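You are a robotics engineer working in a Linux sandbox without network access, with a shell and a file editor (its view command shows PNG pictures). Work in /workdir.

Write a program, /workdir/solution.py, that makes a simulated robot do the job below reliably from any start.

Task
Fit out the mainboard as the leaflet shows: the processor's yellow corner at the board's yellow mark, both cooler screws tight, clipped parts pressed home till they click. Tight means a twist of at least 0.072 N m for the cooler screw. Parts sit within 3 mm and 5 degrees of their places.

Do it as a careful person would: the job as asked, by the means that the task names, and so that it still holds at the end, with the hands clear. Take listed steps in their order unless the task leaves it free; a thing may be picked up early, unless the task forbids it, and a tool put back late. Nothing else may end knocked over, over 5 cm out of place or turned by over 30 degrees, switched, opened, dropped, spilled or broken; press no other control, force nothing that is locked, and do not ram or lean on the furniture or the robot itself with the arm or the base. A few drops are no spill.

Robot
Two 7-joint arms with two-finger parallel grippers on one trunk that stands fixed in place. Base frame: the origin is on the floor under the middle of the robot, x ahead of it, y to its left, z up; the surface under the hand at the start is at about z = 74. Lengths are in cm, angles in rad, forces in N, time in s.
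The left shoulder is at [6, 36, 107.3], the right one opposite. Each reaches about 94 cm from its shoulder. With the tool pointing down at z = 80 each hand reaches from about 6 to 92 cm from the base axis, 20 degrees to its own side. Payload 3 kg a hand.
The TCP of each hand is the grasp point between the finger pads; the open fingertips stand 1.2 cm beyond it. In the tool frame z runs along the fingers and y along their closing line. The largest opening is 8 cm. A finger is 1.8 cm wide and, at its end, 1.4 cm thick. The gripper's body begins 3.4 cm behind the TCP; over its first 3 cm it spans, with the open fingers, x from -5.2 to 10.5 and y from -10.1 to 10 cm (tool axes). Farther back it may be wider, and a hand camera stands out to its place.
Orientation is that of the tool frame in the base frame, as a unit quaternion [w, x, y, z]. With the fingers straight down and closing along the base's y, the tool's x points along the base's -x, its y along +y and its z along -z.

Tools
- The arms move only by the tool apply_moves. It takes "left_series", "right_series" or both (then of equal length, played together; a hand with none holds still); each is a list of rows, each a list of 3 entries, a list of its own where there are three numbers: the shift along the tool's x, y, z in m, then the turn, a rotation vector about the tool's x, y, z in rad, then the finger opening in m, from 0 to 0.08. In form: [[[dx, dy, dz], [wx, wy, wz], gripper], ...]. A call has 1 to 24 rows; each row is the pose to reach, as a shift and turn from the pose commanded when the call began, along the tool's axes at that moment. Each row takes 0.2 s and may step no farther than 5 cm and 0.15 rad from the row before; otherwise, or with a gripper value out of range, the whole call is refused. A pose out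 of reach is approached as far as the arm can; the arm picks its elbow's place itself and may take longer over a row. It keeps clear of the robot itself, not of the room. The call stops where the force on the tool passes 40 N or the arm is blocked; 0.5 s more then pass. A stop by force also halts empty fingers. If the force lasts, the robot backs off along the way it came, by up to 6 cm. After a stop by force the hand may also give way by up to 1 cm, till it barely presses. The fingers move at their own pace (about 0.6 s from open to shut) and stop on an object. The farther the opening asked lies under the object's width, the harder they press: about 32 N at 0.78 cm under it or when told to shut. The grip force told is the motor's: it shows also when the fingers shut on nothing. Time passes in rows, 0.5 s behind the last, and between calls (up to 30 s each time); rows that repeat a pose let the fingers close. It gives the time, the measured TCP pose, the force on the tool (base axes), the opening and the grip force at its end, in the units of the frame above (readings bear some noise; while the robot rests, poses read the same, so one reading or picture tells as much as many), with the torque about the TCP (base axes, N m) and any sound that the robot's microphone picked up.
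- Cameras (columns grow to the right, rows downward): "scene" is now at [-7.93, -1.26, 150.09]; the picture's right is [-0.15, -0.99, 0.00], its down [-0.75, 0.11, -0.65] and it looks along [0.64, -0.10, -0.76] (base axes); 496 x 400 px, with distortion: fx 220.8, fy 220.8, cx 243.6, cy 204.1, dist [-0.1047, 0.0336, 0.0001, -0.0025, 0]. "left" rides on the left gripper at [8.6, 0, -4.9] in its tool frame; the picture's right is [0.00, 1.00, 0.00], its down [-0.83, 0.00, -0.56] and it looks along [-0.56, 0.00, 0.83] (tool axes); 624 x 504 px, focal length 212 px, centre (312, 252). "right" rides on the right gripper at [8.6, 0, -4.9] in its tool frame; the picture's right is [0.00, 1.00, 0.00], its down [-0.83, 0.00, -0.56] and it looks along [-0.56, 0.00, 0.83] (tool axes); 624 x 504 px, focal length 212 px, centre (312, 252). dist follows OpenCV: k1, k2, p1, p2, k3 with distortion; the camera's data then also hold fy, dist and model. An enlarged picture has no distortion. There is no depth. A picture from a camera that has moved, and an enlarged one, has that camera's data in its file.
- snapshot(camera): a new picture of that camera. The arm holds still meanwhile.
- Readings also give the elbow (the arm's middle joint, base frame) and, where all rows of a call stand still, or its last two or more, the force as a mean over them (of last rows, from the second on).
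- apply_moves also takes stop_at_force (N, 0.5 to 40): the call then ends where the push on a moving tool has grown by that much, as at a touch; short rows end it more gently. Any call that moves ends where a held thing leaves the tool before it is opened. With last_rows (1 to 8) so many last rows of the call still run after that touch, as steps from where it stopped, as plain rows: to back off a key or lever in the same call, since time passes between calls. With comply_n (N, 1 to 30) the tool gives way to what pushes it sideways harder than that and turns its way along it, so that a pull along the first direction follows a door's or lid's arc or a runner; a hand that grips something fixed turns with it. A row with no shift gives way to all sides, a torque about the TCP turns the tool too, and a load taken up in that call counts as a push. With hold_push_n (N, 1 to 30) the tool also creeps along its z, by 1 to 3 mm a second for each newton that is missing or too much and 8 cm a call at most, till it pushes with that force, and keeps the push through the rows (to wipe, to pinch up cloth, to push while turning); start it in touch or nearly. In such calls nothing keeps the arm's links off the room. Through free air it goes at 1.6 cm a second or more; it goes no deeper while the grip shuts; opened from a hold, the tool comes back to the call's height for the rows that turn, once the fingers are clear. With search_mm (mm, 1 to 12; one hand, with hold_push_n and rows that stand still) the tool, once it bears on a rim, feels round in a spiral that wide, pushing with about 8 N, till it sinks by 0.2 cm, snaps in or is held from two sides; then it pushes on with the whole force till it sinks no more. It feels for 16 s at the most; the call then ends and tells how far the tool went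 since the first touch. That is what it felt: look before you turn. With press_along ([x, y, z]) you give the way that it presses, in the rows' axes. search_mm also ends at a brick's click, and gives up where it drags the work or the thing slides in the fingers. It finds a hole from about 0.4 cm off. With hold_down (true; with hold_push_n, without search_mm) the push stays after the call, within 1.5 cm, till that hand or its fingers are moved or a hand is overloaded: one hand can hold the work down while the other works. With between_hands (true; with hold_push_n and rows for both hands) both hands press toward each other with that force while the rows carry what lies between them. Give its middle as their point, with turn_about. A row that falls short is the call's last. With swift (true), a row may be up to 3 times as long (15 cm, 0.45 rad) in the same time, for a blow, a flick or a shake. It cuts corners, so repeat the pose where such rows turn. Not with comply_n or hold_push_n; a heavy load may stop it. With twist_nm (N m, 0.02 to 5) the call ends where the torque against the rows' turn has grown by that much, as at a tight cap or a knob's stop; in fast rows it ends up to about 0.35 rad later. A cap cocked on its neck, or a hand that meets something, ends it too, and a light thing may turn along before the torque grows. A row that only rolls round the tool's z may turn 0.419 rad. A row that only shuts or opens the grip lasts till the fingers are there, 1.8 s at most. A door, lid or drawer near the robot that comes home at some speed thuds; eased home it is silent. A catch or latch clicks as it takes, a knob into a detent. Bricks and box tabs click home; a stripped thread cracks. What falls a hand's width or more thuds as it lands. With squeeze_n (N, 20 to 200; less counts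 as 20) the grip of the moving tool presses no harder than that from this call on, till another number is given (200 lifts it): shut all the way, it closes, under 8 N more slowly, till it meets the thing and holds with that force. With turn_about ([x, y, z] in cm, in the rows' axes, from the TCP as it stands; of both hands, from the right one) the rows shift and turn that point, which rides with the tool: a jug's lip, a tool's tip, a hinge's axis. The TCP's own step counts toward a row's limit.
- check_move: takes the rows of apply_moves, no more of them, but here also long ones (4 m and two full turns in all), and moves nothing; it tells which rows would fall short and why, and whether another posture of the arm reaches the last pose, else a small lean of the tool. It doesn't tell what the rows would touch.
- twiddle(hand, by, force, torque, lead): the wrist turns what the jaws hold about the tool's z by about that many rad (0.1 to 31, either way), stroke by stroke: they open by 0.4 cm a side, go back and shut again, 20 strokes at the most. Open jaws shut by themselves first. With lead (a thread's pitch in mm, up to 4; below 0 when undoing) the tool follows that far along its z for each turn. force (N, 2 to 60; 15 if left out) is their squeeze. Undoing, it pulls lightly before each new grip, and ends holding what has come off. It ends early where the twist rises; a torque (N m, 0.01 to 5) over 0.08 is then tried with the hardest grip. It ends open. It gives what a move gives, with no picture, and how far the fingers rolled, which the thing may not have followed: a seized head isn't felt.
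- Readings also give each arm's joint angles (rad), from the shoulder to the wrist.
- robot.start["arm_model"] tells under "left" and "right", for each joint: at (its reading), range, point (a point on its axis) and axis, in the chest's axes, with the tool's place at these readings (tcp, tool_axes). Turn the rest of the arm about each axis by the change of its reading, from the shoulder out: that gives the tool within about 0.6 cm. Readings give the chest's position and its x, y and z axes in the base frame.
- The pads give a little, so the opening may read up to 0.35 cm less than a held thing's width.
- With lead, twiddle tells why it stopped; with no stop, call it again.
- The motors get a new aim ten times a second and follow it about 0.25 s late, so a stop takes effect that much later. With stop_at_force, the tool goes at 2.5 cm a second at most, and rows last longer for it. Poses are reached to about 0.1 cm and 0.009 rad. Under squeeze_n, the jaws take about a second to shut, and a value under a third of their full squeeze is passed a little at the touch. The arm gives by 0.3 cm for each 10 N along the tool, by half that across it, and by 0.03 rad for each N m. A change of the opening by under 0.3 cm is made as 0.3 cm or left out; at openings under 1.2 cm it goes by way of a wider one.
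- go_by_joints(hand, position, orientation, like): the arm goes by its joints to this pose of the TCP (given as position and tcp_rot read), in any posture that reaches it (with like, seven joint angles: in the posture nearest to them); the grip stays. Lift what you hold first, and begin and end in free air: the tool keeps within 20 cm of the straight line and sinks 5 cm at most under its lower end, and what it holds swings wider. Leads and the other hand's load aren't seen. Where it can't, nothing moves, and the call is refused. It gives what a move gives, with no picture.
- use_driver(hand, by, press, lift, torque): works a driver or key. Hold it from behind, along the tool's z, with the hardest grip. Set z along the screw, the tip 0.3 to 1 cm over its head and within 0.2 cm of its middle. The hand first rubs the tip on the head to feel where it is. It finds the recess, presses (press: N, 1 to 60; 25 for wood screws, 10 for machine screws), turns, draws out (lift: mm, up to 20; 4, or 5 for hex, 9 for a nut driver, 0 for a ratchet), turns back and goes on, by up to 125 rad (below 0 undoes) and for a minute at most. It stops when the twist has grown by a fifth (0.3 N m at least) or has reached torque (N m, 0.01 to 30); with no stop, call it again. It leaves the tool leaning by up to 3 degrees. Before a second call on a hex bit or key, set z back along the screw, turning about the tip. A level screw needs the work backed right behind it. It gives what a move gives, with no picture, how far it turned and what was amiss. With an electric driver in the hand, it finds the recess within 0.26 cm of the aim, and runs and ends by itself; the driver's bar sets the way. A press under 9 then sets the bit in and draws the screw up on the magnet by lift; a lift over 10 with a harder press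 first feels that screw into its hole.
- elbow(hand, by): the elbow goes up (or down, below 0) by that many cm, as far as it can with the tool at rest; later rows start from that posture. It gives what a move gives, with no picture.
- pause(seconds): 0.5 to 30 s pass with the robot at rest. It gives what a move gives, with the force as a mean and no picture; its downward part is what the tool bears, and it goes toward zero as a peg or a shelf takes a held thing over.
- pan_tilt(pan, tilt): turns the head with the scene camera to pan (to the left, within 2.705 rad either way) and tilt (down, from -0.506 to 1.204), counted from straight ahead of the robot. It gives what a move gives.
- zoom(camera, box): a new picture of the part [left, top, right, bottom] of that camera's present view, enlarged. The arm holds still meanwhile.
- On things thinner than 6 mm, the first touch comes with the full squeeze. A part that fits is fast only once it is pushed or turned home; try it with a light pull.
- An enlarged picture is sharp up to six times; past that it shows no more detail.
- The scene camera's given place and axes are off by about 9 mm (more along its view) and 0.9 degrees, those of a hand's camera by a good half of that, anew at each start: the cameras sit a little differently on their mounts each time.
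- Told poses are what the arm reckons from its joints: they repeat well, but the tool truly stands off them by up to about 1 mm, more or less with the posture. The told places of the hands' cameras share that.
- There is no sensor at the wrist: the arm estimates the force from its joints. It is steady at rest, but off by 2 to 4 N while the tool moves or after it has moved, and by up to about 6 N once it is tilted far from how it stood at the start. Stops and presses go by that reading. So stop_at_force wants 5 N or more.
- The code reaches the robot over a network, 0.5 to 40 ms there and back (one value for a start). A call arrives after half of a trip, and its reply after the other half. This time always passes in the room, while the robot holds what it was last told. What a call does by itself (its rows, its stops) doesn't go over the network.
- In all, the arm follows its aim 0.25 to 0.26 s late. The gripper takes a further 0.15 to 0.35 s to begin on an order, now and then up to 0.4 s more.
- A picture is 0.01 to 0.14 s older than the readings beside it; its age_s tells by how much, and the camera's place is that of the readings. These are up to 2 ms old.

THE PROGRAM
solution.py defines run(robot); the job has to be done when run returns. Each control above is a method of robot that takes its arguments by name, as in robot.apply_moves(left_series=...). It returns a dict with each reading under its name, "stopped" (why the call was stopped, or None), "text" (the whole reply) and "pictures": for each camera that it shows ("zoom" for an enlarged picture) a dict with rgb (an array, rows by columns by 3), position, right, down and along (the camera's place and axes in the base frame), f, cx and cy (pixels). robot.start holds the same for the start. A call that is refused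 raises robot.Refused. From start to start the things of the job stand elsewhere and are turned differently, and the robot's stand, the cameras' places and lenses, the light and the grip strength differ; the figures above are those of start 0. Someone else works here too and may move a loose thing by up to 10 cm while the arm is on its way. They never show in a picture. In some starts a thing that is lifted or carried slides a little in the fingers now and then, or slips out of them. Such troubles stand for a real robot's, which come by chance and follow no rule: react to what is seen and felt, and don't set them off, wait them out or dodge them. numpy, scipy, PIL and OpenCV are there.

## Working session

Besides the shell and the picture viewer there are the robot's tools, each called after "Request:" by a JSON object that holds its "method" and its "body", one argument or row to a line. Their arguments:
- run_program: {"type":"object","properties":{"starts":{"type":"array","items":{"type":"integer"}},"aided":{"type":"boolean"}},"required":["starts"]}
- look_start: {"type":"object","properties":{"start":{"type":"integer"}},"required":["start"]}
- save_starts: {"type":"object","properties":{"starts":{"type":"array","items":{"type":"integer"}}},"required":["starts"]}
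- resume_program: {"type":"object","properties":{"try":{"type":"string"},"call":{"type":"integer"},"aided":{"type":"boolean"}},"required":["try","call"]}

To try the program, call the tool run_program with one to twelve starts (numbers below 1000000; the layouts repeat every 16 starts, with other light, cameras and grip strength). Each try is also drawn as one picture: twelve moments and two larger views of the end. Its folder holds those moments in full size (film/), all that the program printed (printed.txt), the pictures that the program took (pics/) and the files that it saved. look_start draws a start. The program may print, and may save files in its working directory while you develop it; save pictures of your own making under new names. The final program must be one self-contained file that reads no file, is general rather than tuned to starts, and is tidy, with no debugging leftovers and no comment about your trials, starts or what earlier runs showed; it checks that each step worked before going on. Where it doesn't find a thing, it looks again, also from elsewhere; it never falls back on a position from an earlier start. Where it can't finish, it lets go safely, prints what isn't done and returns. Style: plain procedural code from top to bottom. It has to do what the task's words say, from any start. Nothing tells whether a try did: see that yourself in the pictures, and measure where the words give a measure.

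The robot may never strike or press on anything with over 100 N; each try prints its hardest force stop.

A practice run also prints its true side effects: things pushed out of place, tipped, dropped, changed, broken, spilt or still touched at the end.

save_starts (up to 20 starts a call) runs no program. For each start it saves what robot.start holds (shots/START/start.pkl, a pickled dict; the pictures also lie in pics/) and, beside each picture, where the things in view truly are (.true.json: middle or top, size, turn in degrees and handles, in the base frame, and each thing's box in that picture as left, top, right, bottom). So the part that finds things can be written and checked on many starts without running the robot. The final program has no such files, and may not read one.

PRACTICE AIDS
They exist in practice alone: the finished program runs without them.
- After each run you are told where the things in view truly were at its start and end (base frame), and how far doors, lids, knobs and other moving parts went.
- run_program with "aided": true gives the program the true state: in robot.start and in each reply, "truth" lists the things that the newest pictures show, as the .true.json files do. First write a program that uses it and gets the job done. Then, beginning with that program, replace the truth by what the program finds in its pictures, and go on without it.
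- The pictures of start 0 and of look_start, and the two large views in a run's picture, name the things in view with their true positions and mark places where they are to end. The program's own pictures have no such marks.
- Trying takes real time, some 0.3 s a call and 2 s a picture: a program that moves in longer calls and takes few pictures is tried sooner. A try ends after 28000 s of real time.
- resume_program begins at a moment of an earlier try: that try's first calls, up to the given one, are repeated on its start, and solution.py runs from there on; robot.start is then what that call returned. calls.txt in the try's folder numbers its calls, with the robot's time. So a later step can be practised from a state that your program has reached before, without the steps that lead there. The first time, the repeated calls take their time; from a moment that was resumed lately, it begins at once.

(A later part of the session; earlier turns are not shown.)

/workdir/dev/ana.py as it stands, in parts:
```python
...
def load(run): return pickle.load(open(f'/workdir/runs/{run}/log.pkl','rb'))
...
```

```bash
cd /workdir; python3 -c "
import pickle,numpy as np
np.set_printoptions(precision=2,suppress=True,linewidth=170)
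exec(open('dev/ana.py').read())
s=pickle.load(open('shots/0/start.pkl','rb'));print(s['left_tcp_rot'],s['left_position'],s['chest position'],s['chest axes'],s['left_joint angles']);print({k:v for k,v in s['pictures']['left'].items() if k!='rgb'})
for r in ('007_start0','008_start0'):
  L=load(r)
  for l in L[::3]:
    p,R=l['pose'];print(l['hand'][0],l['tag'],p,'z',R[:,2],'yaw %.0f'%np.degrees(np.arctan2(-R[1,0],-R[0,0])),np.array(l['q']))
"; cat runs/007_start0/calls.txt | head -20; ls runs/007_start0
```

```text
[0.0, 0.0, 1.0, 0.0] [50.99, 14.3, 105.36] [0.01, 0.01, 107.31] [[1.0, 0.0, 0.0], [0.0, 1.0, 0.0], [0.0, 0.0, 1.0]] [0.363, -0.124, 0.084, 2.258, 0.012, 1.005, 0.44]
{'position': array([ 42.38,  14.3 , 110.29]), 'right': array([-0.,  1., -0.]), 'down': array([0.83, 0.  , 0.56]), 'along': array([ 0.56,  0.  , -0.83]), 'f': 212.2, 'cx': 312.0, 'cy': 252.0, 'age_s': 0.043}
l board [ 61.2  -14.26  96.15] z [-0.  0. -1.] yaw 0 [ 0.62  0.75  0.18  1.24 -0.13  1.16  0.8 ]
l boardz [ 66.87 -16.97  86.1 ] z [-0.  0. -1.] yaw 0 [ 0.68  1.31  0.13  0.5  -0.13  1.34  0.74]
l boardz [ 51.12 -16.63  86.1 ] z [ 0.  0. -1.] yaw -60 [ 0.54  0.73  0.39  1.61 -0.34  0.87  0.01]
l boardz [61.01 -6.71 86.1 ] z [-0. -0. -1.] yaw -60 [ 0.36  0.74  0.36  1.59 -0.31  0.87 -0.21]
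l boardz [ 48.5  -11.85  86.09] z [ 0. -0. -1.] yaw -120 [ 0.3   0.64  0.59  1.85 -0.49  0.79 -0.95]
l board [ 53.77 -12.47  96.15] z [ 0. -0. -1.] yaw -170 [ 0.14  0.67  0.81  1.62 -0.53  1.08 -1.87]
l boardz [ 61.64 -16.91  86.13] z [-0. -0. -1.] yaw -170 [ 0.38  1.07  0.64  1.11 -0.61  1.14 -1.96]
l frame [55.09 27.28 84.55] z [-0. -0. -1.] yaw 0 [ 0.09  0.27  0.08  2.4  -0.04  0.48  0.21]
l low [64.86 18.25 84.82] z [ 0.  0. -1.] yaw 0 [ 0.19  0.51  0.11  1.97 -0.09  0.66  0.35]
l fan [79.3  33.77 84.79] z [-0. -0. -1.] yaw -0 [-0.02  0.84  0.06  1.38 -0.05  0.92  0.06]
l cpu [46.11 15.64 83.64] z [ 0. -0. -1.] yaw -80 [-0.02  0.21  0.45  2.56 -0.24  0.39 -0.75]
l tall [56.   30.06 83.23] z [ 0. -0. -1.] yaw -80 [-0.24  0.33  0.33  2.38 -0.23  0.46 -1.11]
l drive [62.26 21.62 82.69] z [ 0. -0. -1.] yaw -80 [-0.07  0.5   0.31  2.1  -0.28  0.58 -0.96]
l block [56.14  9.65 82.65] z [ 0. -0. -1.] yaw -80 [ 0.12  0.48  0.35  2.15 -0.3   0.56 -0.7 ]
l cooler [70.36 13.23 83.88] z [-0.  0. -1.] yaw 30 [ 0.35  0.7  -0.01  1.66  0.01  0.78  0.86]
l chip [42.99 34.02 82.76] z [ 0.   -0.01 -1.  ] yaw 30 [ 0.15  0.06 -0.1   2.81  0.04  0.26  0.54]
l screw [41.68  1.04 82.55] z [ 0.  0. -1.] yaw 30 [ 0.71  0.32  0.06  2.4  -0.05  0.43  1.34]
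r board [ 59.89 -12.05  96.09] z [ 0. -0. -1.] yaw 60 [ 0.16  0.26  0.27  2.04 -0.09  0.85 -0.56]
r net [ 67.76 -43.03  90.73] z [-0.  0. -1.] yaw 0 [-0.1   0.42 -0.02  1.94  0.01  0.79 -0.13]
r mem [ 43.59 -43.72  88.48] z [ 0.  0. -1.] yaw 0 [-0.14 -0.11 -0.07  2.78 -0.01  0.47 -0.2 ]
r holder [ 58.66 -40.99  87.12] z [ 0.  0. -1.] yaw 0 [-0.06  0.27 -0.04  2.3   0.02  0.57 -0.11]
r video [ 64.03 -58.61  87.72] z [-0.    0.01 -1.  ] yaw 90 [-0.42  0.48  0.05  1.93 -0.03  0.73 -1.93]
l board [ 56.46 -14.33  94.35] z [-0.  0. -1.] yaw 0 [ 0.63  0.65  0.2   1.48 -0.14  1.04  0.86]
l board [ 51.6  -21.06  89.06] z [ 0.29  0.37 -0.88] yaw 4 [ 1.22  0.92 -0.34  1.19 -0.2   1.23  1.2 ]
l board [ 49.1  -20.56  87.84] z [ 0.5   0.46 -0.74] yaw -76 [ 1.41  0.92 -0.47  1.34 -0.38  1.17 -0.2 ]
r board [ 56.53 -14.36  94.3 ] z [ 0.  0. -1.] yaw -0 [ 0.24  0.18  0.16  2.2  -0.04  0.76  0.43]
r board [ 61.03 -23.66  91.61] z [-0.24  0.48 -0.84] yaw 8 [-0.09  0.38  0.18  1.99  0.53  1.07 -0.32]
r board [58.14 -5.35 91.94] z [ 0.02 -0.57 -0.82] yaw 89 [ 0.48  0.57  0.23  1.67 -0.6   1.38 -0.6 ]
l fing [40.07  3.92 87.48] z [ 0.54 -0.14 -0.83] yaw -3 [ 1.99  0.51 -0.92  2.4   2.2  -0.1  -1.08]
l fing [40.07  3.92 87.48] z [ 0.54 -0.14 -0.83] yaw -3 [ 1.99  0.51 -0.92  2.4   2.2  -0.1  -1.08]
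r gr [ 49.19 -21.07 106.82] z [ 0.02  0.82 -0.57] yaw 92 [ 0.95 -0.4  -0.86  2.52  0.85  0.94 -2.01]
r gr [ 49.18 -21.06 106.82] z [ 0.02  0.82 -0.57] yaw 92 [ 0.95 -0.4  -0.86  2.52  0.85  0.94 -2.01]
1 2.5 s apply_moves
2 4.6 s apply_moves
3 4.6 s zoom
4 5.7 s apply_moves
5 5.7 s zoom
6 6.9 s apply_moves
7 6.9 s zoom
8 8.4 s apply_moves
9 8.4 s zoom
10 9.8 s apply_moves
11 9.8 s zoom
12 12.1 s apply_moves
13 12.1 s zoom
14 13.4 s apply_moves
15 13.4 s zoom
16 14.5 s apply_moves
17 14.5 s zoom
18 15.8 s apply_moves
19 15.9 s zoom
20 17.0 s apply_moves
calls.txt
film
film.png
log.pkl
pics
printed.txt
solution.py
```

```bash
mkdir -p /workdir/src; cd /workdir/src; cat > a_base.py <<'E'
"""Fits out the mainboard: processor, frame, heat sinks, cooler, screws, fan, memory and cards.

Lengths are in cm and poses are 4 x 4 matrices in the base frame. Every thing has a model made of
coloured boxes, which is matched to the hand cameras' pictures and is used to keep the hands clear.
"""
from types import SimpleNamespace

import cv2
import numpy as np
from scipy.optimize import least_squares
from scipy.spatial import cKDTree
from scipy.spatial.transform import Rotation

HANDS = ("left", "right")
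TABLE = 74.0
S = SimpleNamespace()  # all that is known about the robot and the things


class Trouble(Exception):
    """A step did not work."""


# ---------------------------------------------------------------- poses

def shift(x=0.0, y=0.0, z=0.0):
    pose = np.eye(4)
    pose[:3, 3] = x, y, z
    return pose


def spin(vector):
    pose = np.eye(4)
    pose[:3, :3] = cv2.Rodrigues(np.array(vector, float))[0]
    return pose


def turn(axis, degrees):
    return spin(np.eye(3)["xyz".index(axis)] * np.radians(degrees))


def flat(x, y, z, yaw):
    return shift(x, y, z) @ turn("z", yaw)


def nudge(six):
    """The pose of a shift and a rotation vector."""
    return shift(*six[:3]) @ spin(six[3:6])


def inverse(pose):
    return np.linalg.inv(pose)


def apply(pose, points):
    return np.asarray(points, float) @ pose[:3, :3].T + pose[:3, 3]


def rotation_vector(pose):
    return Rotation.from_matrix(pose[..., :3, :3]).as_rotvec()


def apart(a, b):
    """The distance and the angle in degrees between two poses."""
    step = inverse(a) @ b
    return np.linalg.norm(step[:3, 3]), np.degrees(np.linalg.norm(rotation_vector(step)))


def heading(pose):
    return np.degrees(np.arctan2(pose[1, 0], pose[0, 0]))


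def unit(vectors):
    return vectors / (np.linalg.norm(vectors, axis=-1, keepdims=True) + 1e-12)


def raised(pose, height):
    return shift(z=height) @ pose


DOWN = turn("y", 180)  # fingers down, camera on the robot's side

E
cat > c_move.py <<'E'

# ---------------------------------------------------------------- moving

def call(name, **arguments):
    reply = getattr(S.robot, name)(**arguments)
    if "left_position" in reply:
        S.reading = reply
    return reply


def tool(hand):
    w, x, y, z = S.reading[hand + "_tcp_rot"]
    pose = shift(*S.reading[hand + "_position"])
    pose[:3, :3] = Rotation.from_quat([x, y, z, w]).as_matrix()
    return pose


def joints(hand):
    return np.array(S.reading[hand + "_joint angles"], float)


def width(hand):
    return S.reading[hand + "_grip_width"]


def rows(hand, origin, poses):
    steps = inverse(origin) @ np.array(poses)
    return [[(step[:3, 3] / 100).tolist(), vector.tolist(), S.opening[hand] / 100]
            for step, vector in zip(steps, rotation_vector(steps))]


def line(start, goal, step=4.0, angle=7.5):
    """The poses on the straight way from start to goal, without the first."""
    distance, degrees = apart(start, goal)
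    count = max(1, int(np.ceil(max(distance / step, degrees / angle))))
    vector = rotation_vector(inverse(start) @ goal)
    way = goal[:3, 3] - start[:3, 3]
    return [shift(*way * k / count) @ start @ spin(vector * k / count) for k in range(1, count + 1)]


def follow(hand, poses, **options):
    """Moves through the poses and gives the last reply; ends early at a stop."""
    origin = tool(hand)
    for first in range(0, len(poses), 24):
        part = poses[first:first + 24]
        reply = call("apply_moves", **{hand + "_series": rows(hand, origin, part)}, **options)
        origin = part[-1]
        if reply["stopped"] or apart(tool(hand), origin)[0] > 1.5:
            break
    return reply


def move(hand, goal, step=4.0, **options):
    return follow(hand, line(tool(hand), goal, step), **options)
E
cat > ../dev/hooks.py <<'E'

# ---- dev hooks
import pickle as _pk, time as _tm
np.set_printoptions(precision=3, suppress=True, linewidth=170)
LOG = []
def dump(name='log.pkl'): _pk.dump(LOG, open(name, 'wb'))
def truth(name, r=None):
    T = (r or S.robot.start)['truth']; T = T['things'] if isinstance(T, dict) else T
    return [t for t in T if t['name'] == name]
E
cat > ../dev/e2.py <<'E'
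def run(robot):
    S.robot=robot;S.reading=robot.start;S.opening=dict(left=8,right=8)
    def look(h,x,y):
        move(h,shift(x+8.6,y,108)@DOWN)
        r=call('zoom',camera=h,box=[156,30,468,282])
        LOG.append(dict(tag='survey',hand=h,cam=r['pictures']['zoom'],tool=tool(h),q=joints(h),truth=r.get('truth')))
    for x in (32,50,66): look('right',x,-38)
    for x in (32,50,66): look('left',x,36)
    for x in (66,50,32): look('left',x,2)
    print(S.reading['left_tcp_rot'],LOG[-1]['cam']['along'],LOG[-1]['cam']['position'])
    dump()
E
cd ..; cat src/a_base.py src/c_move.py dev/hooks.py dev/e2.py > solution.py
```

```text
(no output)
```

Request:
{"method": "run_program", "body": {
  "starts": [112,113,114,115,116,117,118,119],
  "aided": true
}}

```text
start 112: the program ran to its end; ended at 16 s after 18 calls; force stops 0; side effects: none; picture: runs/010_start112/film.png
truly, at the start (base frame, cm): bare mainboard middle [58.6, -14.3, 76.1], turned 173.0 degrees; processor middle [49.0, 10.0, 75.7], turned -98.0 degrees; socket frame middle [48.8, 25.1, 74.4], turned 145.0 degrees; processor cooler middle [77.3, 13.7, 75.8], turned 142.0 degrees; tall regulator heat sink middle [58.9, 24.4, 75.1], turned 93.0 degrees; low regulator heat sink middle [58.6, 15.9, 74.7], turned 134.0 degrees; chipset heat sink middle [50.0, 34.4, 74.6], turned -69.0 degrees; drive heat sink middle [65.2, 15.9, 74.5], turned -102.0 degrees; cooler screw middle [58.1, 9.4, 74.4], turned 166.0 degrees; cooler screw middle [48.7, 1.4, 74.4], turned -116.0 degrees; cooler fan middle [73.0, 31.4, 74.7], turned 85.0 degrees; memory stick middle [48.7, -44.0, 76.3], turned -171.0 degrees; memory stick middle [53.1, -43.4, 76.3], turned -171.0 degrees; video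 card middle [64.0, -52.2, 75.6], turned -22.0 degrees; network card middle [59.1, -43.0, 77.6], turned -81.0 degrees; card holder middle [59.2, -43.4, 75.4], turned -81.0 degrees
truly, at the end (base frame, cm): bare mainboard middle [58.6, -14.3, 76.1], turned 173.0 degrees; processor middle [49.0, 10.0, 75.7], turned -98.0 degrees; socket frame middle [48.8, 25.1, 74.4], turned 145.0 degrees; processor cooler middle [77.3, 13.7, 75.8], turned 142.0 degrees; tall regulator heat sink middle [58.9, 24.4, 75.1], turned 93.0 degrees; low regulator heat sink middle [58.6, 15.9, 74.7], turned 134.0 degrees; chipset heat sink middle [50.0, 34.4, 74.6], turned -69.0 degrees; drive heat sink middle [65.2, 15.9, 74.5], turned -102.0 degrees; cooler screw middle [58.1, 9.4, 74.4], turned 166.0 degrees; cooler screw middle [48.7, 1.4, 74.4], turned -116.0 degrees; cooler fan middle [73.0, 31.4, 74.7], turned 85.0 degrees; memory stick middle [48.7, -44.0, 76.3], turned -171.0 degrees; memory stick middle [53.1, -43.4, 76.3], turned -171.0 degrees; video card middle [64.0, -52.2, 75.6], turned -22.0 degrees; network card middle [59.1, -43.0, 77.6], turned -81.0 degrees; cross screwdriver middle [82.3, -48.0, 84.1], turned -81.0 degrees
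[0.0, 0.002, 1.0, -0.003] [ 0.562 -0.008 -0.827] [ 31.99   2.13 112.9 ]

start 113: the program ran to its end; ended at 18 s after 18 calls; force stops 0; side effects: none; picture: runs/010_start113/film.png
truly, at the start (base frame, cm): bare mainboard middle [58.8, -0.1, 76.1], turned 86.0 degrees; processor middle [47.0, 18.7, 75.7], turned -103.0 degrees; socket frame middle [51.2, 41.6, 74.4], turned -92.0 degrees; processor cooler middle [69.2, 34.4, 75.8], turned -98.0 degrees; tall regulator heat sink middle [54.9, 51.4, 75.1], turned -6.0 degrees; low regulator heat sink middle [53.5, 28.8, 74.7], turned -72.0 degrees; chipset heat sink middle [66.8, 45.4, 74.6], turned -90.0 degrees; drive heat sink middle [45.3, 29.3, 74.5], turned -135.0 degrees; cooler screw middle [68.3, 25.1, 74.4], turned -43.0 degrees; cooler screw middle [68.9, 20.8, 74.4], turned -27.0 degrees; cooler fan middle [78.4, 21.5, 74.7], turned -105.0 degrees; memory stick middle [46.8, -24.0, 76.3], turned 180.0 degrees; memory stick middle [51.2, -24.0, 76.3], turned 180.0 degrees; video card middle [71.6, -22.3, 75.5], turned -142.0 degrees; network card middle [57.1, -24.5, 77.6], turned -90.0 degrees; card holder middle [57.2, -25.0, 75.4], turned -90.0 degrees
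truly, at the end (base frame, cm): bare mainboard middle [58.8, -0.1, 76.1], turned 86.0 degrees; processor middle [47.0, 18.7, 75.7], turned -103.0 degrees; socket frame middle [51.2, 41.6, 74.4], turned -92.0 degrees; processor cooler middle [69.2, 34.4, 75.8], turned -98.0 degrees; tall regulator heat sink middle [54.9, 51.4, 75.1], turned -6.0 degrees; low regulator heat sink middle [53.5, 28.8, 74.7], turned -72.0 degrees; chipset heat sink middle [66.8, 45.4, 74.6], turned -90.0 degrees; drive heat sink middle [45.3, 29.3, 74.5], turned -135.0 degrees; cooler fan middle [78.4, 21.5, 74.7], turned -105.0 degrees; memory stick middle [46.8, -24.0, 76.3], turned 180.0 degrees; memory stick middle [51.2, -24.0, 76.3], turned 180.0 degrees; video card middle [71.6, -22.3, 75.5], turned -142.0 degrees; network card middle [57.1, -24.5, 77.6], turned -90.0 degrees; electric cross screwdriver middle [78.0, -45.2, 89.9], turned -88.0 degrees; cross screwdriver middle [77.8, -36.9, 84.1], turned -88.0 degrees; way bar (green end pushed in: it drives in; red: o middle [77.6, -45.2, 84.8], slid to 0.5 (shut -0.5, open 0.5)
truly, parts that move: way bar (green end pushed in: it drives in; red: o slides from -5 (shut) to 5 (open) mm: 5 at the start, 5 to 5 on the way, 5 at the end
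[0.002, 0.001, 1.0, -0.001] [ 0.565 -0.    -0.825] [ 31.95   2.05 112.79]

start 114: the program ran to its end; ended at 19 s after 18 calls; force stops 0; side effects: none; picture: runs/010_start114/film.png
truly, at the start (base frame, cm): bare mainboard middle [51.8, -10.0, 76.1], turned -90.0 degrees; processor middle [38.4, 10.9, 75.7], turned -90.0 degrees; socket frame middle [35.2, -2.4, 74.4], turned -53.0 degrees; processor cooler middle [59.8, 18.2, 75.8], turned -87.0 degrees; tall regulator heat sink middle [46.3, 17.4, 75.1], turned -160.0 degrees; low regulator heat sink middle [67.0, 0.2, 74.7], turned -76.0 degrees; chipset heat sink middle [70.9, 25.7, 74.6], turned -65.0 degrees; drive heat sink middle [46.3, 35.8, 74.5], turned 36.0 degrees; cooler screw middle [38.3, 3.9, 74.4], turned -114.0 degrees; cooler screw middle [53.2, 15.2, 74.4], turned -102.0 degrees; cooler fan middle [37.1, 23.3, 74.7], turned 34.0 degrees; memory stick middle [36.2, -40.0, 76.3], turned -164.0 degrees; memory stick middle [40.4, -38.7, 76.3], turned -164.0 degrees; video card middle [62.0, -27.7, 75.4], turned -14.0 degrees; network card middle [46.3, -37.5, 77.6], turned -73.0 degrees; cross screwdriver middle [68.4, -46.0, 84.1], turned -52.0 degrees
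truly, at the end (base frame, cm): bare mainboard middle [51.8, -10.0, 76.1], turned -90.0 degrees; processor middle [38.4, 10.9, 75.7], turned -90.0 degrees; socket frame middle [35.2, -2.4, 74.4], turned -53.0 degrees; processor cooler middle [59.8, 18.2, 75.8], turned -87.0 degrees; tall regulator heat sink middle [46.3, 17.4, 75.1], turned -160.0 degrees; low regulator heat sink middle [67.0, 0.2, 74.7], turned -76.0 degrees; chipset heat sink middle [70.9, 25.7, 74.6], turned -65.0 degrees; drive heat sink middle [46.3, 35.8, 74.5], turned 36.0 degrees; cooler screw middle [38.3, 3.9, 74.4], turned -114.0 degrees; cooler screw middle [53.2, 15.2, 74.4], turned -102.0 degrees; cooler fan middle [37.1, 23.3, 74.7], turned 34.0 degrees; memory stick middle [36.2, -40.0, 76.3], turned -164.0 degrees; memory stick middle [40.4, -38.7, 76.3], turned -164.0 degrees; video card middle [62.0, -27.7, 75.4], turned -14.0 degrees; network card middle [46.3, -37.5, 77.6], turned -73.0 degrees; electric cross screwdriver middle [73.5, -52.7, 89.9], turned -52.0 degrees
[0.002, -0.001, 1.0, 0.0] [ 0.564  0.    -0.826] [ 31.97   2.01 112.85]

start 115: the program ran to its end; ended at 18 s after 18 calls; force stops 0; side effects: none; picture: runs/010_start115/film.png
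truly, at the start (base frame, cm): bare mainboard middle [51.9, -14.4, 76.1], turned 1.0 degrees; processor middle [42.2, 8.2, 75.7], turned -100.0 degrees; socket frame middle [52.7, 17.6, 74.4], turned -77.0 degrees; processor cooler middle [72.5, 8.1, 75.8], turned -72.0 degrees; tall regulator heat sink middle [47.9, 36.4, 75.1], turned 63.0 degrees; low regulator heat sink middle [66.7, 22.9, 74.7], turned -32.0 degrees; chipset heat sink middle [39.9, 21.2, 74.6], turned 83.0 degrees; drive heat sink middle [72.7, -15.4, 74.5], turned -84.0 degrees; cooler screw middle [61.1, 11.5, 74.4], turned 6.0 degrees; cooler screw middle [44.4, 1.4, 74.4], turned -96.0 degrees; cooler fan middle [89.4, 14.9, 74.7], turned -86.0 degrees; memory stick middle [42.2, -45.2, 76.3], turned -166.0 degrees; memory stick middle [46.5, -44.2, 76.3], turned -166.0 degrees; video card middle [66.9, -34.7, 75.4], turned -37.0 degrees; network card middle [52.4, -43.2, 77.6], turned -76.0 degrees; screw block middle [55.3, 4.5, 74.7], turned 0.0 degrees
truly, at the end (base frame, cm): bare mainboard middle [51.9, -14.4, 76.1], turned 1.0 degrees; processor middle [42.2, 8.2, 75.7], turned -100.0 degrees; socket frame middle [52.7, 17.6, 74.4], turned -77.0 degrees; processor cooler middle [72.5, 8.1, 75.8], turned -72.0 degrees; tall regulator heat sink middle [47.9, 36.4, 75.1], turned 63.0 degrees; low regulator heat sink middle [66.7, 22.9, 74.7], turned -32.0 degrees; chipset heat sink middle [39.9, 21.2, 74.6], turned 83.0 degrees; drive heat sink middle [72.7, -15.4, 74.5], turned -84.0 degrees; cooler screw middle [61.1, 11.5, 74.4], turned 6.0 degrees; cooler screw middle [44.4, 1.4, 74.4], turned -96.0 degrees; cooler fan middle [89.4, 14.9, 74.7], turned -86.0 degrees; memory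 stick middle [42.2, -45.2, 76.3], turned -166.0 degrees; memory stick middle [46.5, -44.2, 76.3], turned -166.0 degrees; video card middle [66.9, -34.7, 75.4], turned -37.0 degrees; network card middle [52.4, -43.2, 77.6], turned -76.0 degrees; cross screwdriver middle [74.0, -49.9, 84.1], turned -85.0 degrees
[0.001, 0.0, 1.0, 0.0] [ 0.564 -0.    -0.826] [ 31.95   2.06 112.94]

start 116: the program ran to its end; ended at 15 s after 18 calls; force stops 0; side effects: none; picture: runs/010_start116/film.png
truly, at the start (base frame, cm): bare mainboard middle [47.3, -16.4, 76.1], turned -89.0 degrees; processor middle [44.7, 3.3, 75.7], turned -87.0 degrees; socket frame middle [42.3, 14.6, 74.4], turned -63.0 degrees; processor cooler middle [71.6, 11.5, 75.8], turned 102.0 degrees; tall regulator heat sink middle [62.0, 22.9, 75.1], turned -126.0 degrees; low regulator heat sink middle [64.5, -11.7, 74.7], turned -1.0 degrees; chipset heat sink middle [53.1, 14.6, 74.6], turned -95.0 degrees; drive heat sink middle [53.2, 25.6, 74.5], turned 32.0 degrees; cooler screw middle [61.3, -2.7, 74.4], turned 108.0 degrees; cooler fan middle [76.1, 22.7, 74.7], turned 14.0 degrees; memory stick middle [41.1, -46.6, 76.3], turned -160.0 degrees; memory stick middle [45.2, -45.1, 76.3], turned -160.0 degrees; video card middle [67.6, -22.4, 75.1], turned 88.0 degrees; network card middle [51.0, -43.5, 77.6], turned -70.0 degrees; screw block middle [55.3, 4.5, 74.7], turned 0.0 degrees; processor rest middle [44.7, 3.3, 74.7], turned -87.0 degrees
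truly, at the end (base frame, cm): bare mainboard middle [47.3, -16.4, 76.1], turned -89.0 degrees; processor middle [44.7, 3.3, 75.7], turned -87.0 degrees; socket frame middle [42.3, 14.6, 74.4], turned -63.0 degrees; processor cooler middle [71.6, 11.5, 75.8], turned 102.0 degrees; tall regulator heat sink middle [62.0, 22.9, 75.1], turned -126.0 degrees; low regulator heat sink middle [64.5, -11.7, 74.7], turned -1.0 degrees; chipset heat sink middle [53.1, 14.6, 74.6], turned -95.0 degrees; drive heat sink middle [53.2, 25.6, 74.5], turned 32.0 degrees; cooler screw middle [64.5, 1.3, 74.4], turned 151.0 degrees; cooler screw middle [61.3, -2.7, 74.4], turned 108.0 degrees; cooler fan middle [76.1, 22.7, 74.7], turned 14.0 degrees; memory stick middle [41.1, -46.6, 76.3], turned -160.0 degrees; memory stick middle [45.2, -45.1, 76.3], turned -160.0 degrees; video card middle [67.6, -22.4, 75.1], turned 88.0 degrees; network card middle [51.0, -43.5, 77.6], turned -70.0 degrees; cross screwdriver middle [74.6, -50.4, 84.1], turned -106.0 degrees
[0.0, 0.001, 1.0, 0.003] [ 0.562  0.002 -0.828] [ 31.87   2.17 112.81]

start 117: the program ran to its end; ended at 17 s after 18 calls; force stops 0; side effects: none; picture: runs/010_start117/film.png
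truly, at the start (base frame, cm): bare mainboard middle [55.7, -10.1, 76.1], turned 4.0 degrees; processor middle [44.9, 7.0, 75.7], turned -81.0 degrees; socket frame middle [45.0, 21.2, 74.4], turned -138.0 degrees; processor cooler middle [73.7, 11.1, 75.8], turned -107.0 degrees; tall regulator heat sink middle [54.3, 20.3, 75.1], turned -86.0 degrees; low regulator heat sink middle [76.9, -4.8, 74.7], turned 18.0 degrees; chipset heat sink middle [56.4, 39.6, 74.6], turned -96.0 degrees; drive heat sink middle [72.6, 33.7, 74.5], turned 76.0 degrees; cooler screw middle [53.9, 6.5, 75.5], turned -71.0 degrees; cooler screw middle [56.3, 16.2, 74.4], turned 82.0 degrees; cooler fan middle [56.7, 30.2, 74.7], turned -37.0 degrees; memory stick middle [47.8, -34.6, 76.3], turned 165.0 degrees; memory stick middle [52.1, -35.7, 76.3], turned 165.0 degrees; video card middle [61.1, -42.9, 77.0], turned 76.0 degrees; network card middle [57.7, -37.7, 77.6], turned -105.0 degrees; screw block middle [55.6, 7.1, 74.7], turned 19.0 degrees
truly, at the end (base frame, cm): bare mainboard middle [55.7, -10.1, 76.1], turned 4.0 degrees; processor middle [44.9, 7.0, 75.7], turned -81.0 degrees; socket frame middle [45.0, 21.2, 74.4], turned -138.0 degrees; processor cooler middle [73.7, 11.1, 75.8], turned -107.0 degrees; tall regulator heat sink middle [54.3, 20.3, 75.1], turned -86.0 degrees; low regulator heat sink middle [76.9, -4.8, 74.7], turned 18.0 degrees; chipset heat sink middle [56.4, 39.6, 74.6], turned -96.0 degrees; drive heat sink middle [72.6, 33.7, 74.5], turned 76.0 degrees; cooler screw middle [53.9, 6.5, 75.5], turned -71.0 degrees; cooler screw middle [56.3, 16.2, 74.4], turned 82.0 degrees; cooler fan middle [56.7, 30.2, 74.7], turned -37.0 degrees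; memory stick middle [47.8, -34.6, 76.3], turned 165.0 degrees; memory stick middle [52.1, -35.7, 76.3], turned 165.0 degrees; video card middle [61.1, -42.9, 77.0], turned 76.0 degrees; network card middle [57.7, -37.7, 77.6], turned -105.0 degrees; electric cross screwdriver middle [81.1, -51.0, 89.9], turned -85.0 degrees
[0.001, -0.001, 1.0, -0.001] [ 0.564 -0.002 -0.826] [ 32.01   2.17 112.91]

start 118: the program ran to its end; ended at 17 s after 18 calls; force stops 0; side effects: none; picture: runs/010_start118/film.png
truly, at the start (base frame, cm): bare mainboard middle [51.4, -10.5, 76.1], turned -94.0 degrees; processor middle [48.5, 18.3, 75.7], turned -83.0 degrees; socket frame middle [32.2, 23.2, 74.4], turned 77.0 degrees; processor cooler middle [72.0, 20.1, 75.8], turned -75.0 degrees; tall regulator heat sink middle [62.9, 10.1, 75.1], turned 61.0 degrees; low regulator heat sink middle [46.6, 25.9, 74.7], turned -44.0 degrees; chipset heat sink middle [38.6, 10.5, 74.6], turned 8.0 degrees; drive heat sink middle [57.0, 26.0, 74.5], turned 141.0 degrees; cooler screw middle [65.9, 3.6, 74.4], turned 71.0 degrees; cooler screw middle [58.1, 15.4, 74.4], turned -132.0 degrees; cooler fan middle [47.3, 36.2, 74.7], turned -27.0 degrees; memory stick middle [41.4, -39.5, 76.3], turned -177.0 degrees; memory stick middle [45.8, -39.3, 76.3], turned -177.0 degrees; video card middle [56.6, -48.5, 75.7], turned -20.0 degrees; network card middle [51.8, -39.5, 77.6], turned -87.0 degrees; cross screwdriver middle [71.6, -42.4, 84.1], turned -95.0 degrees
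truly, at the end (base frame, cm): bare mainboard middle [51.4, -10.5, 76.1], turned -94.0 degrees; processor middle [48.5, 18.3, 75.7], turned -83.0 degrees; socket frame middle [32.2, 23.2, 74.4], turned 77.0 degrees; processor cooler middle [72.0, 20.1, 75.8], turned -75.0 degrees; tall regulator heat sink middle [62.9, 10.1, 75.1], turned 61.0 degrees; low regulator heat sink middle [46.6, 25.9, 74.7], turned -44.0 degrees; chipset heat sink middle [38.6, 10.5, 74.6], turned 8.0 degrees; drive heat sink middle [57.0, 26.0, 74.5], turned 141.0 degrees; cooler screw middle [65.9, 3.6, 74.4], turned 71.0 degrees; cooler screw middle [58.1, 15.4, 74.4], turned -132.0 degrees; cooler fan middle [47.3, 36.2, 74.7], turned -27.0 degrees; memory stick middle [41.4, -39.5, 76.3], turned -177.0 degrees; memory stick middle [45.8, -39.3, 76.3], turned -177.0 degrees; video card middle [56.6, -48.5, 75.7], turned -20.0 degrees; network card middle [51.8, -39.5, 77.6], turned -87.0 degrees; electric cross screwdriver middle [70.8, -50.8, 89.9], turned -95.0 degrees
[0.002, 0.003, 1.0, -0.001] [ 0.565 -0.005 -0.825] [ 31.98   2.11 112.95]

start 119: the program ran to its end; ended at 20 s after 18 calls; force stops 0; side effects: none; picture: runs/010_start119/film.png
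truly, at the start (base frame, cm): bare mainboard middle [42.1, -12.3, 76.1], turned 177.0 degrees; processor middle [35.8, 4.7, 75.7], turned -94.0 degrees; socket frame middle [35.7, 13.5, 74.4], turned -88.0 degrees; processor cooler middle [70.2, 17.0, 75.8], turned -8.0 degrees; tall regulator heat sink middle [47.7, 31.8, 75.1], turned -64.0 degrees; low regulator heat sink middle [66.5, -21.0, 74.7], turned 59.0 degrees; chipset heat sink middle [41.3, 23.4, 74.6], turned -62.0 degrees; drive heat sink middle [61.6, -2.8, 74.5], turned 133.0 degrees; cooler screw middle [57.2, 11.3, 74.4], turned 92.0 degrees; cooler screw middle [49.6, 13.8, 74.4], turned -48.0 degrees; cooler fan middle [67.8, 28.1, 74.7], turned -128.0 degrees; memory stick middle [35.0, -43.8, 76.3], turned -179.0 degrees; memory stick middle [39.4, -43.8, 76.3], turned -179.0 degrees; video card middle [60.7, -34.6, 75.5], turned 52.0 degrees; network card middle [45.4, -44.2, 77.6], turned -89.0 degrees; screw block middle [50.3, 4.5, 74.7], turned 0.0 degrees
truly, at the end (base frame, cm): bare mainboard middle [42.1, -12.3, 76.1], turned 177.0 degrees; processor middle [35.8, 4.7, 75.7], turned -94.0 degrees; socket frame middle [35.7, 13.5, 74.4], turned -88.0 degrees; processor cooler middle [70.2, 17.0, 75.8], turned -8.0 degrees; tall regulator heat sink middle [47.7, 31.8, 75.1], turned -64.0 degrees; low regulator heat sink middle [66.5, -21.0, 74.7], turned 59.0 degrees; chipset heat sink middle [41.3, 23.4, 74.6], turned -62.0 degrees; drive heat sink middle [61.6, -2.8, 74.5], turned 133.0 degrees; cooler screw middle [57.2, 11.3, 74.4], turned 92.0 degrees; cooler screw middle [49.6, 13.8, 74.4], turned -48.0 degrees; cooler fan middle [67.8, 28.1, 74.7], turned -128.0 degrees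; memory stick middle [35.0, -43.8, 76.3], turned -179.0 degrees; memory stick middle [39.4, -43.8, 76.3], turned -179.0 degrees; video card middle [60.7, -34.6, 75.5], turned 52.0 degrees; network card middle [45.4, -44.2, 77.6], turned -89.0 degrees; cross screwdriver middle [67.2, -53.5, 84.1], turned -82.0 degrees
[0.0, -0.001, 1.0, 0.0] [ 0.562  0.002 -0.827] [ 32.21   1.9  112.98]
```

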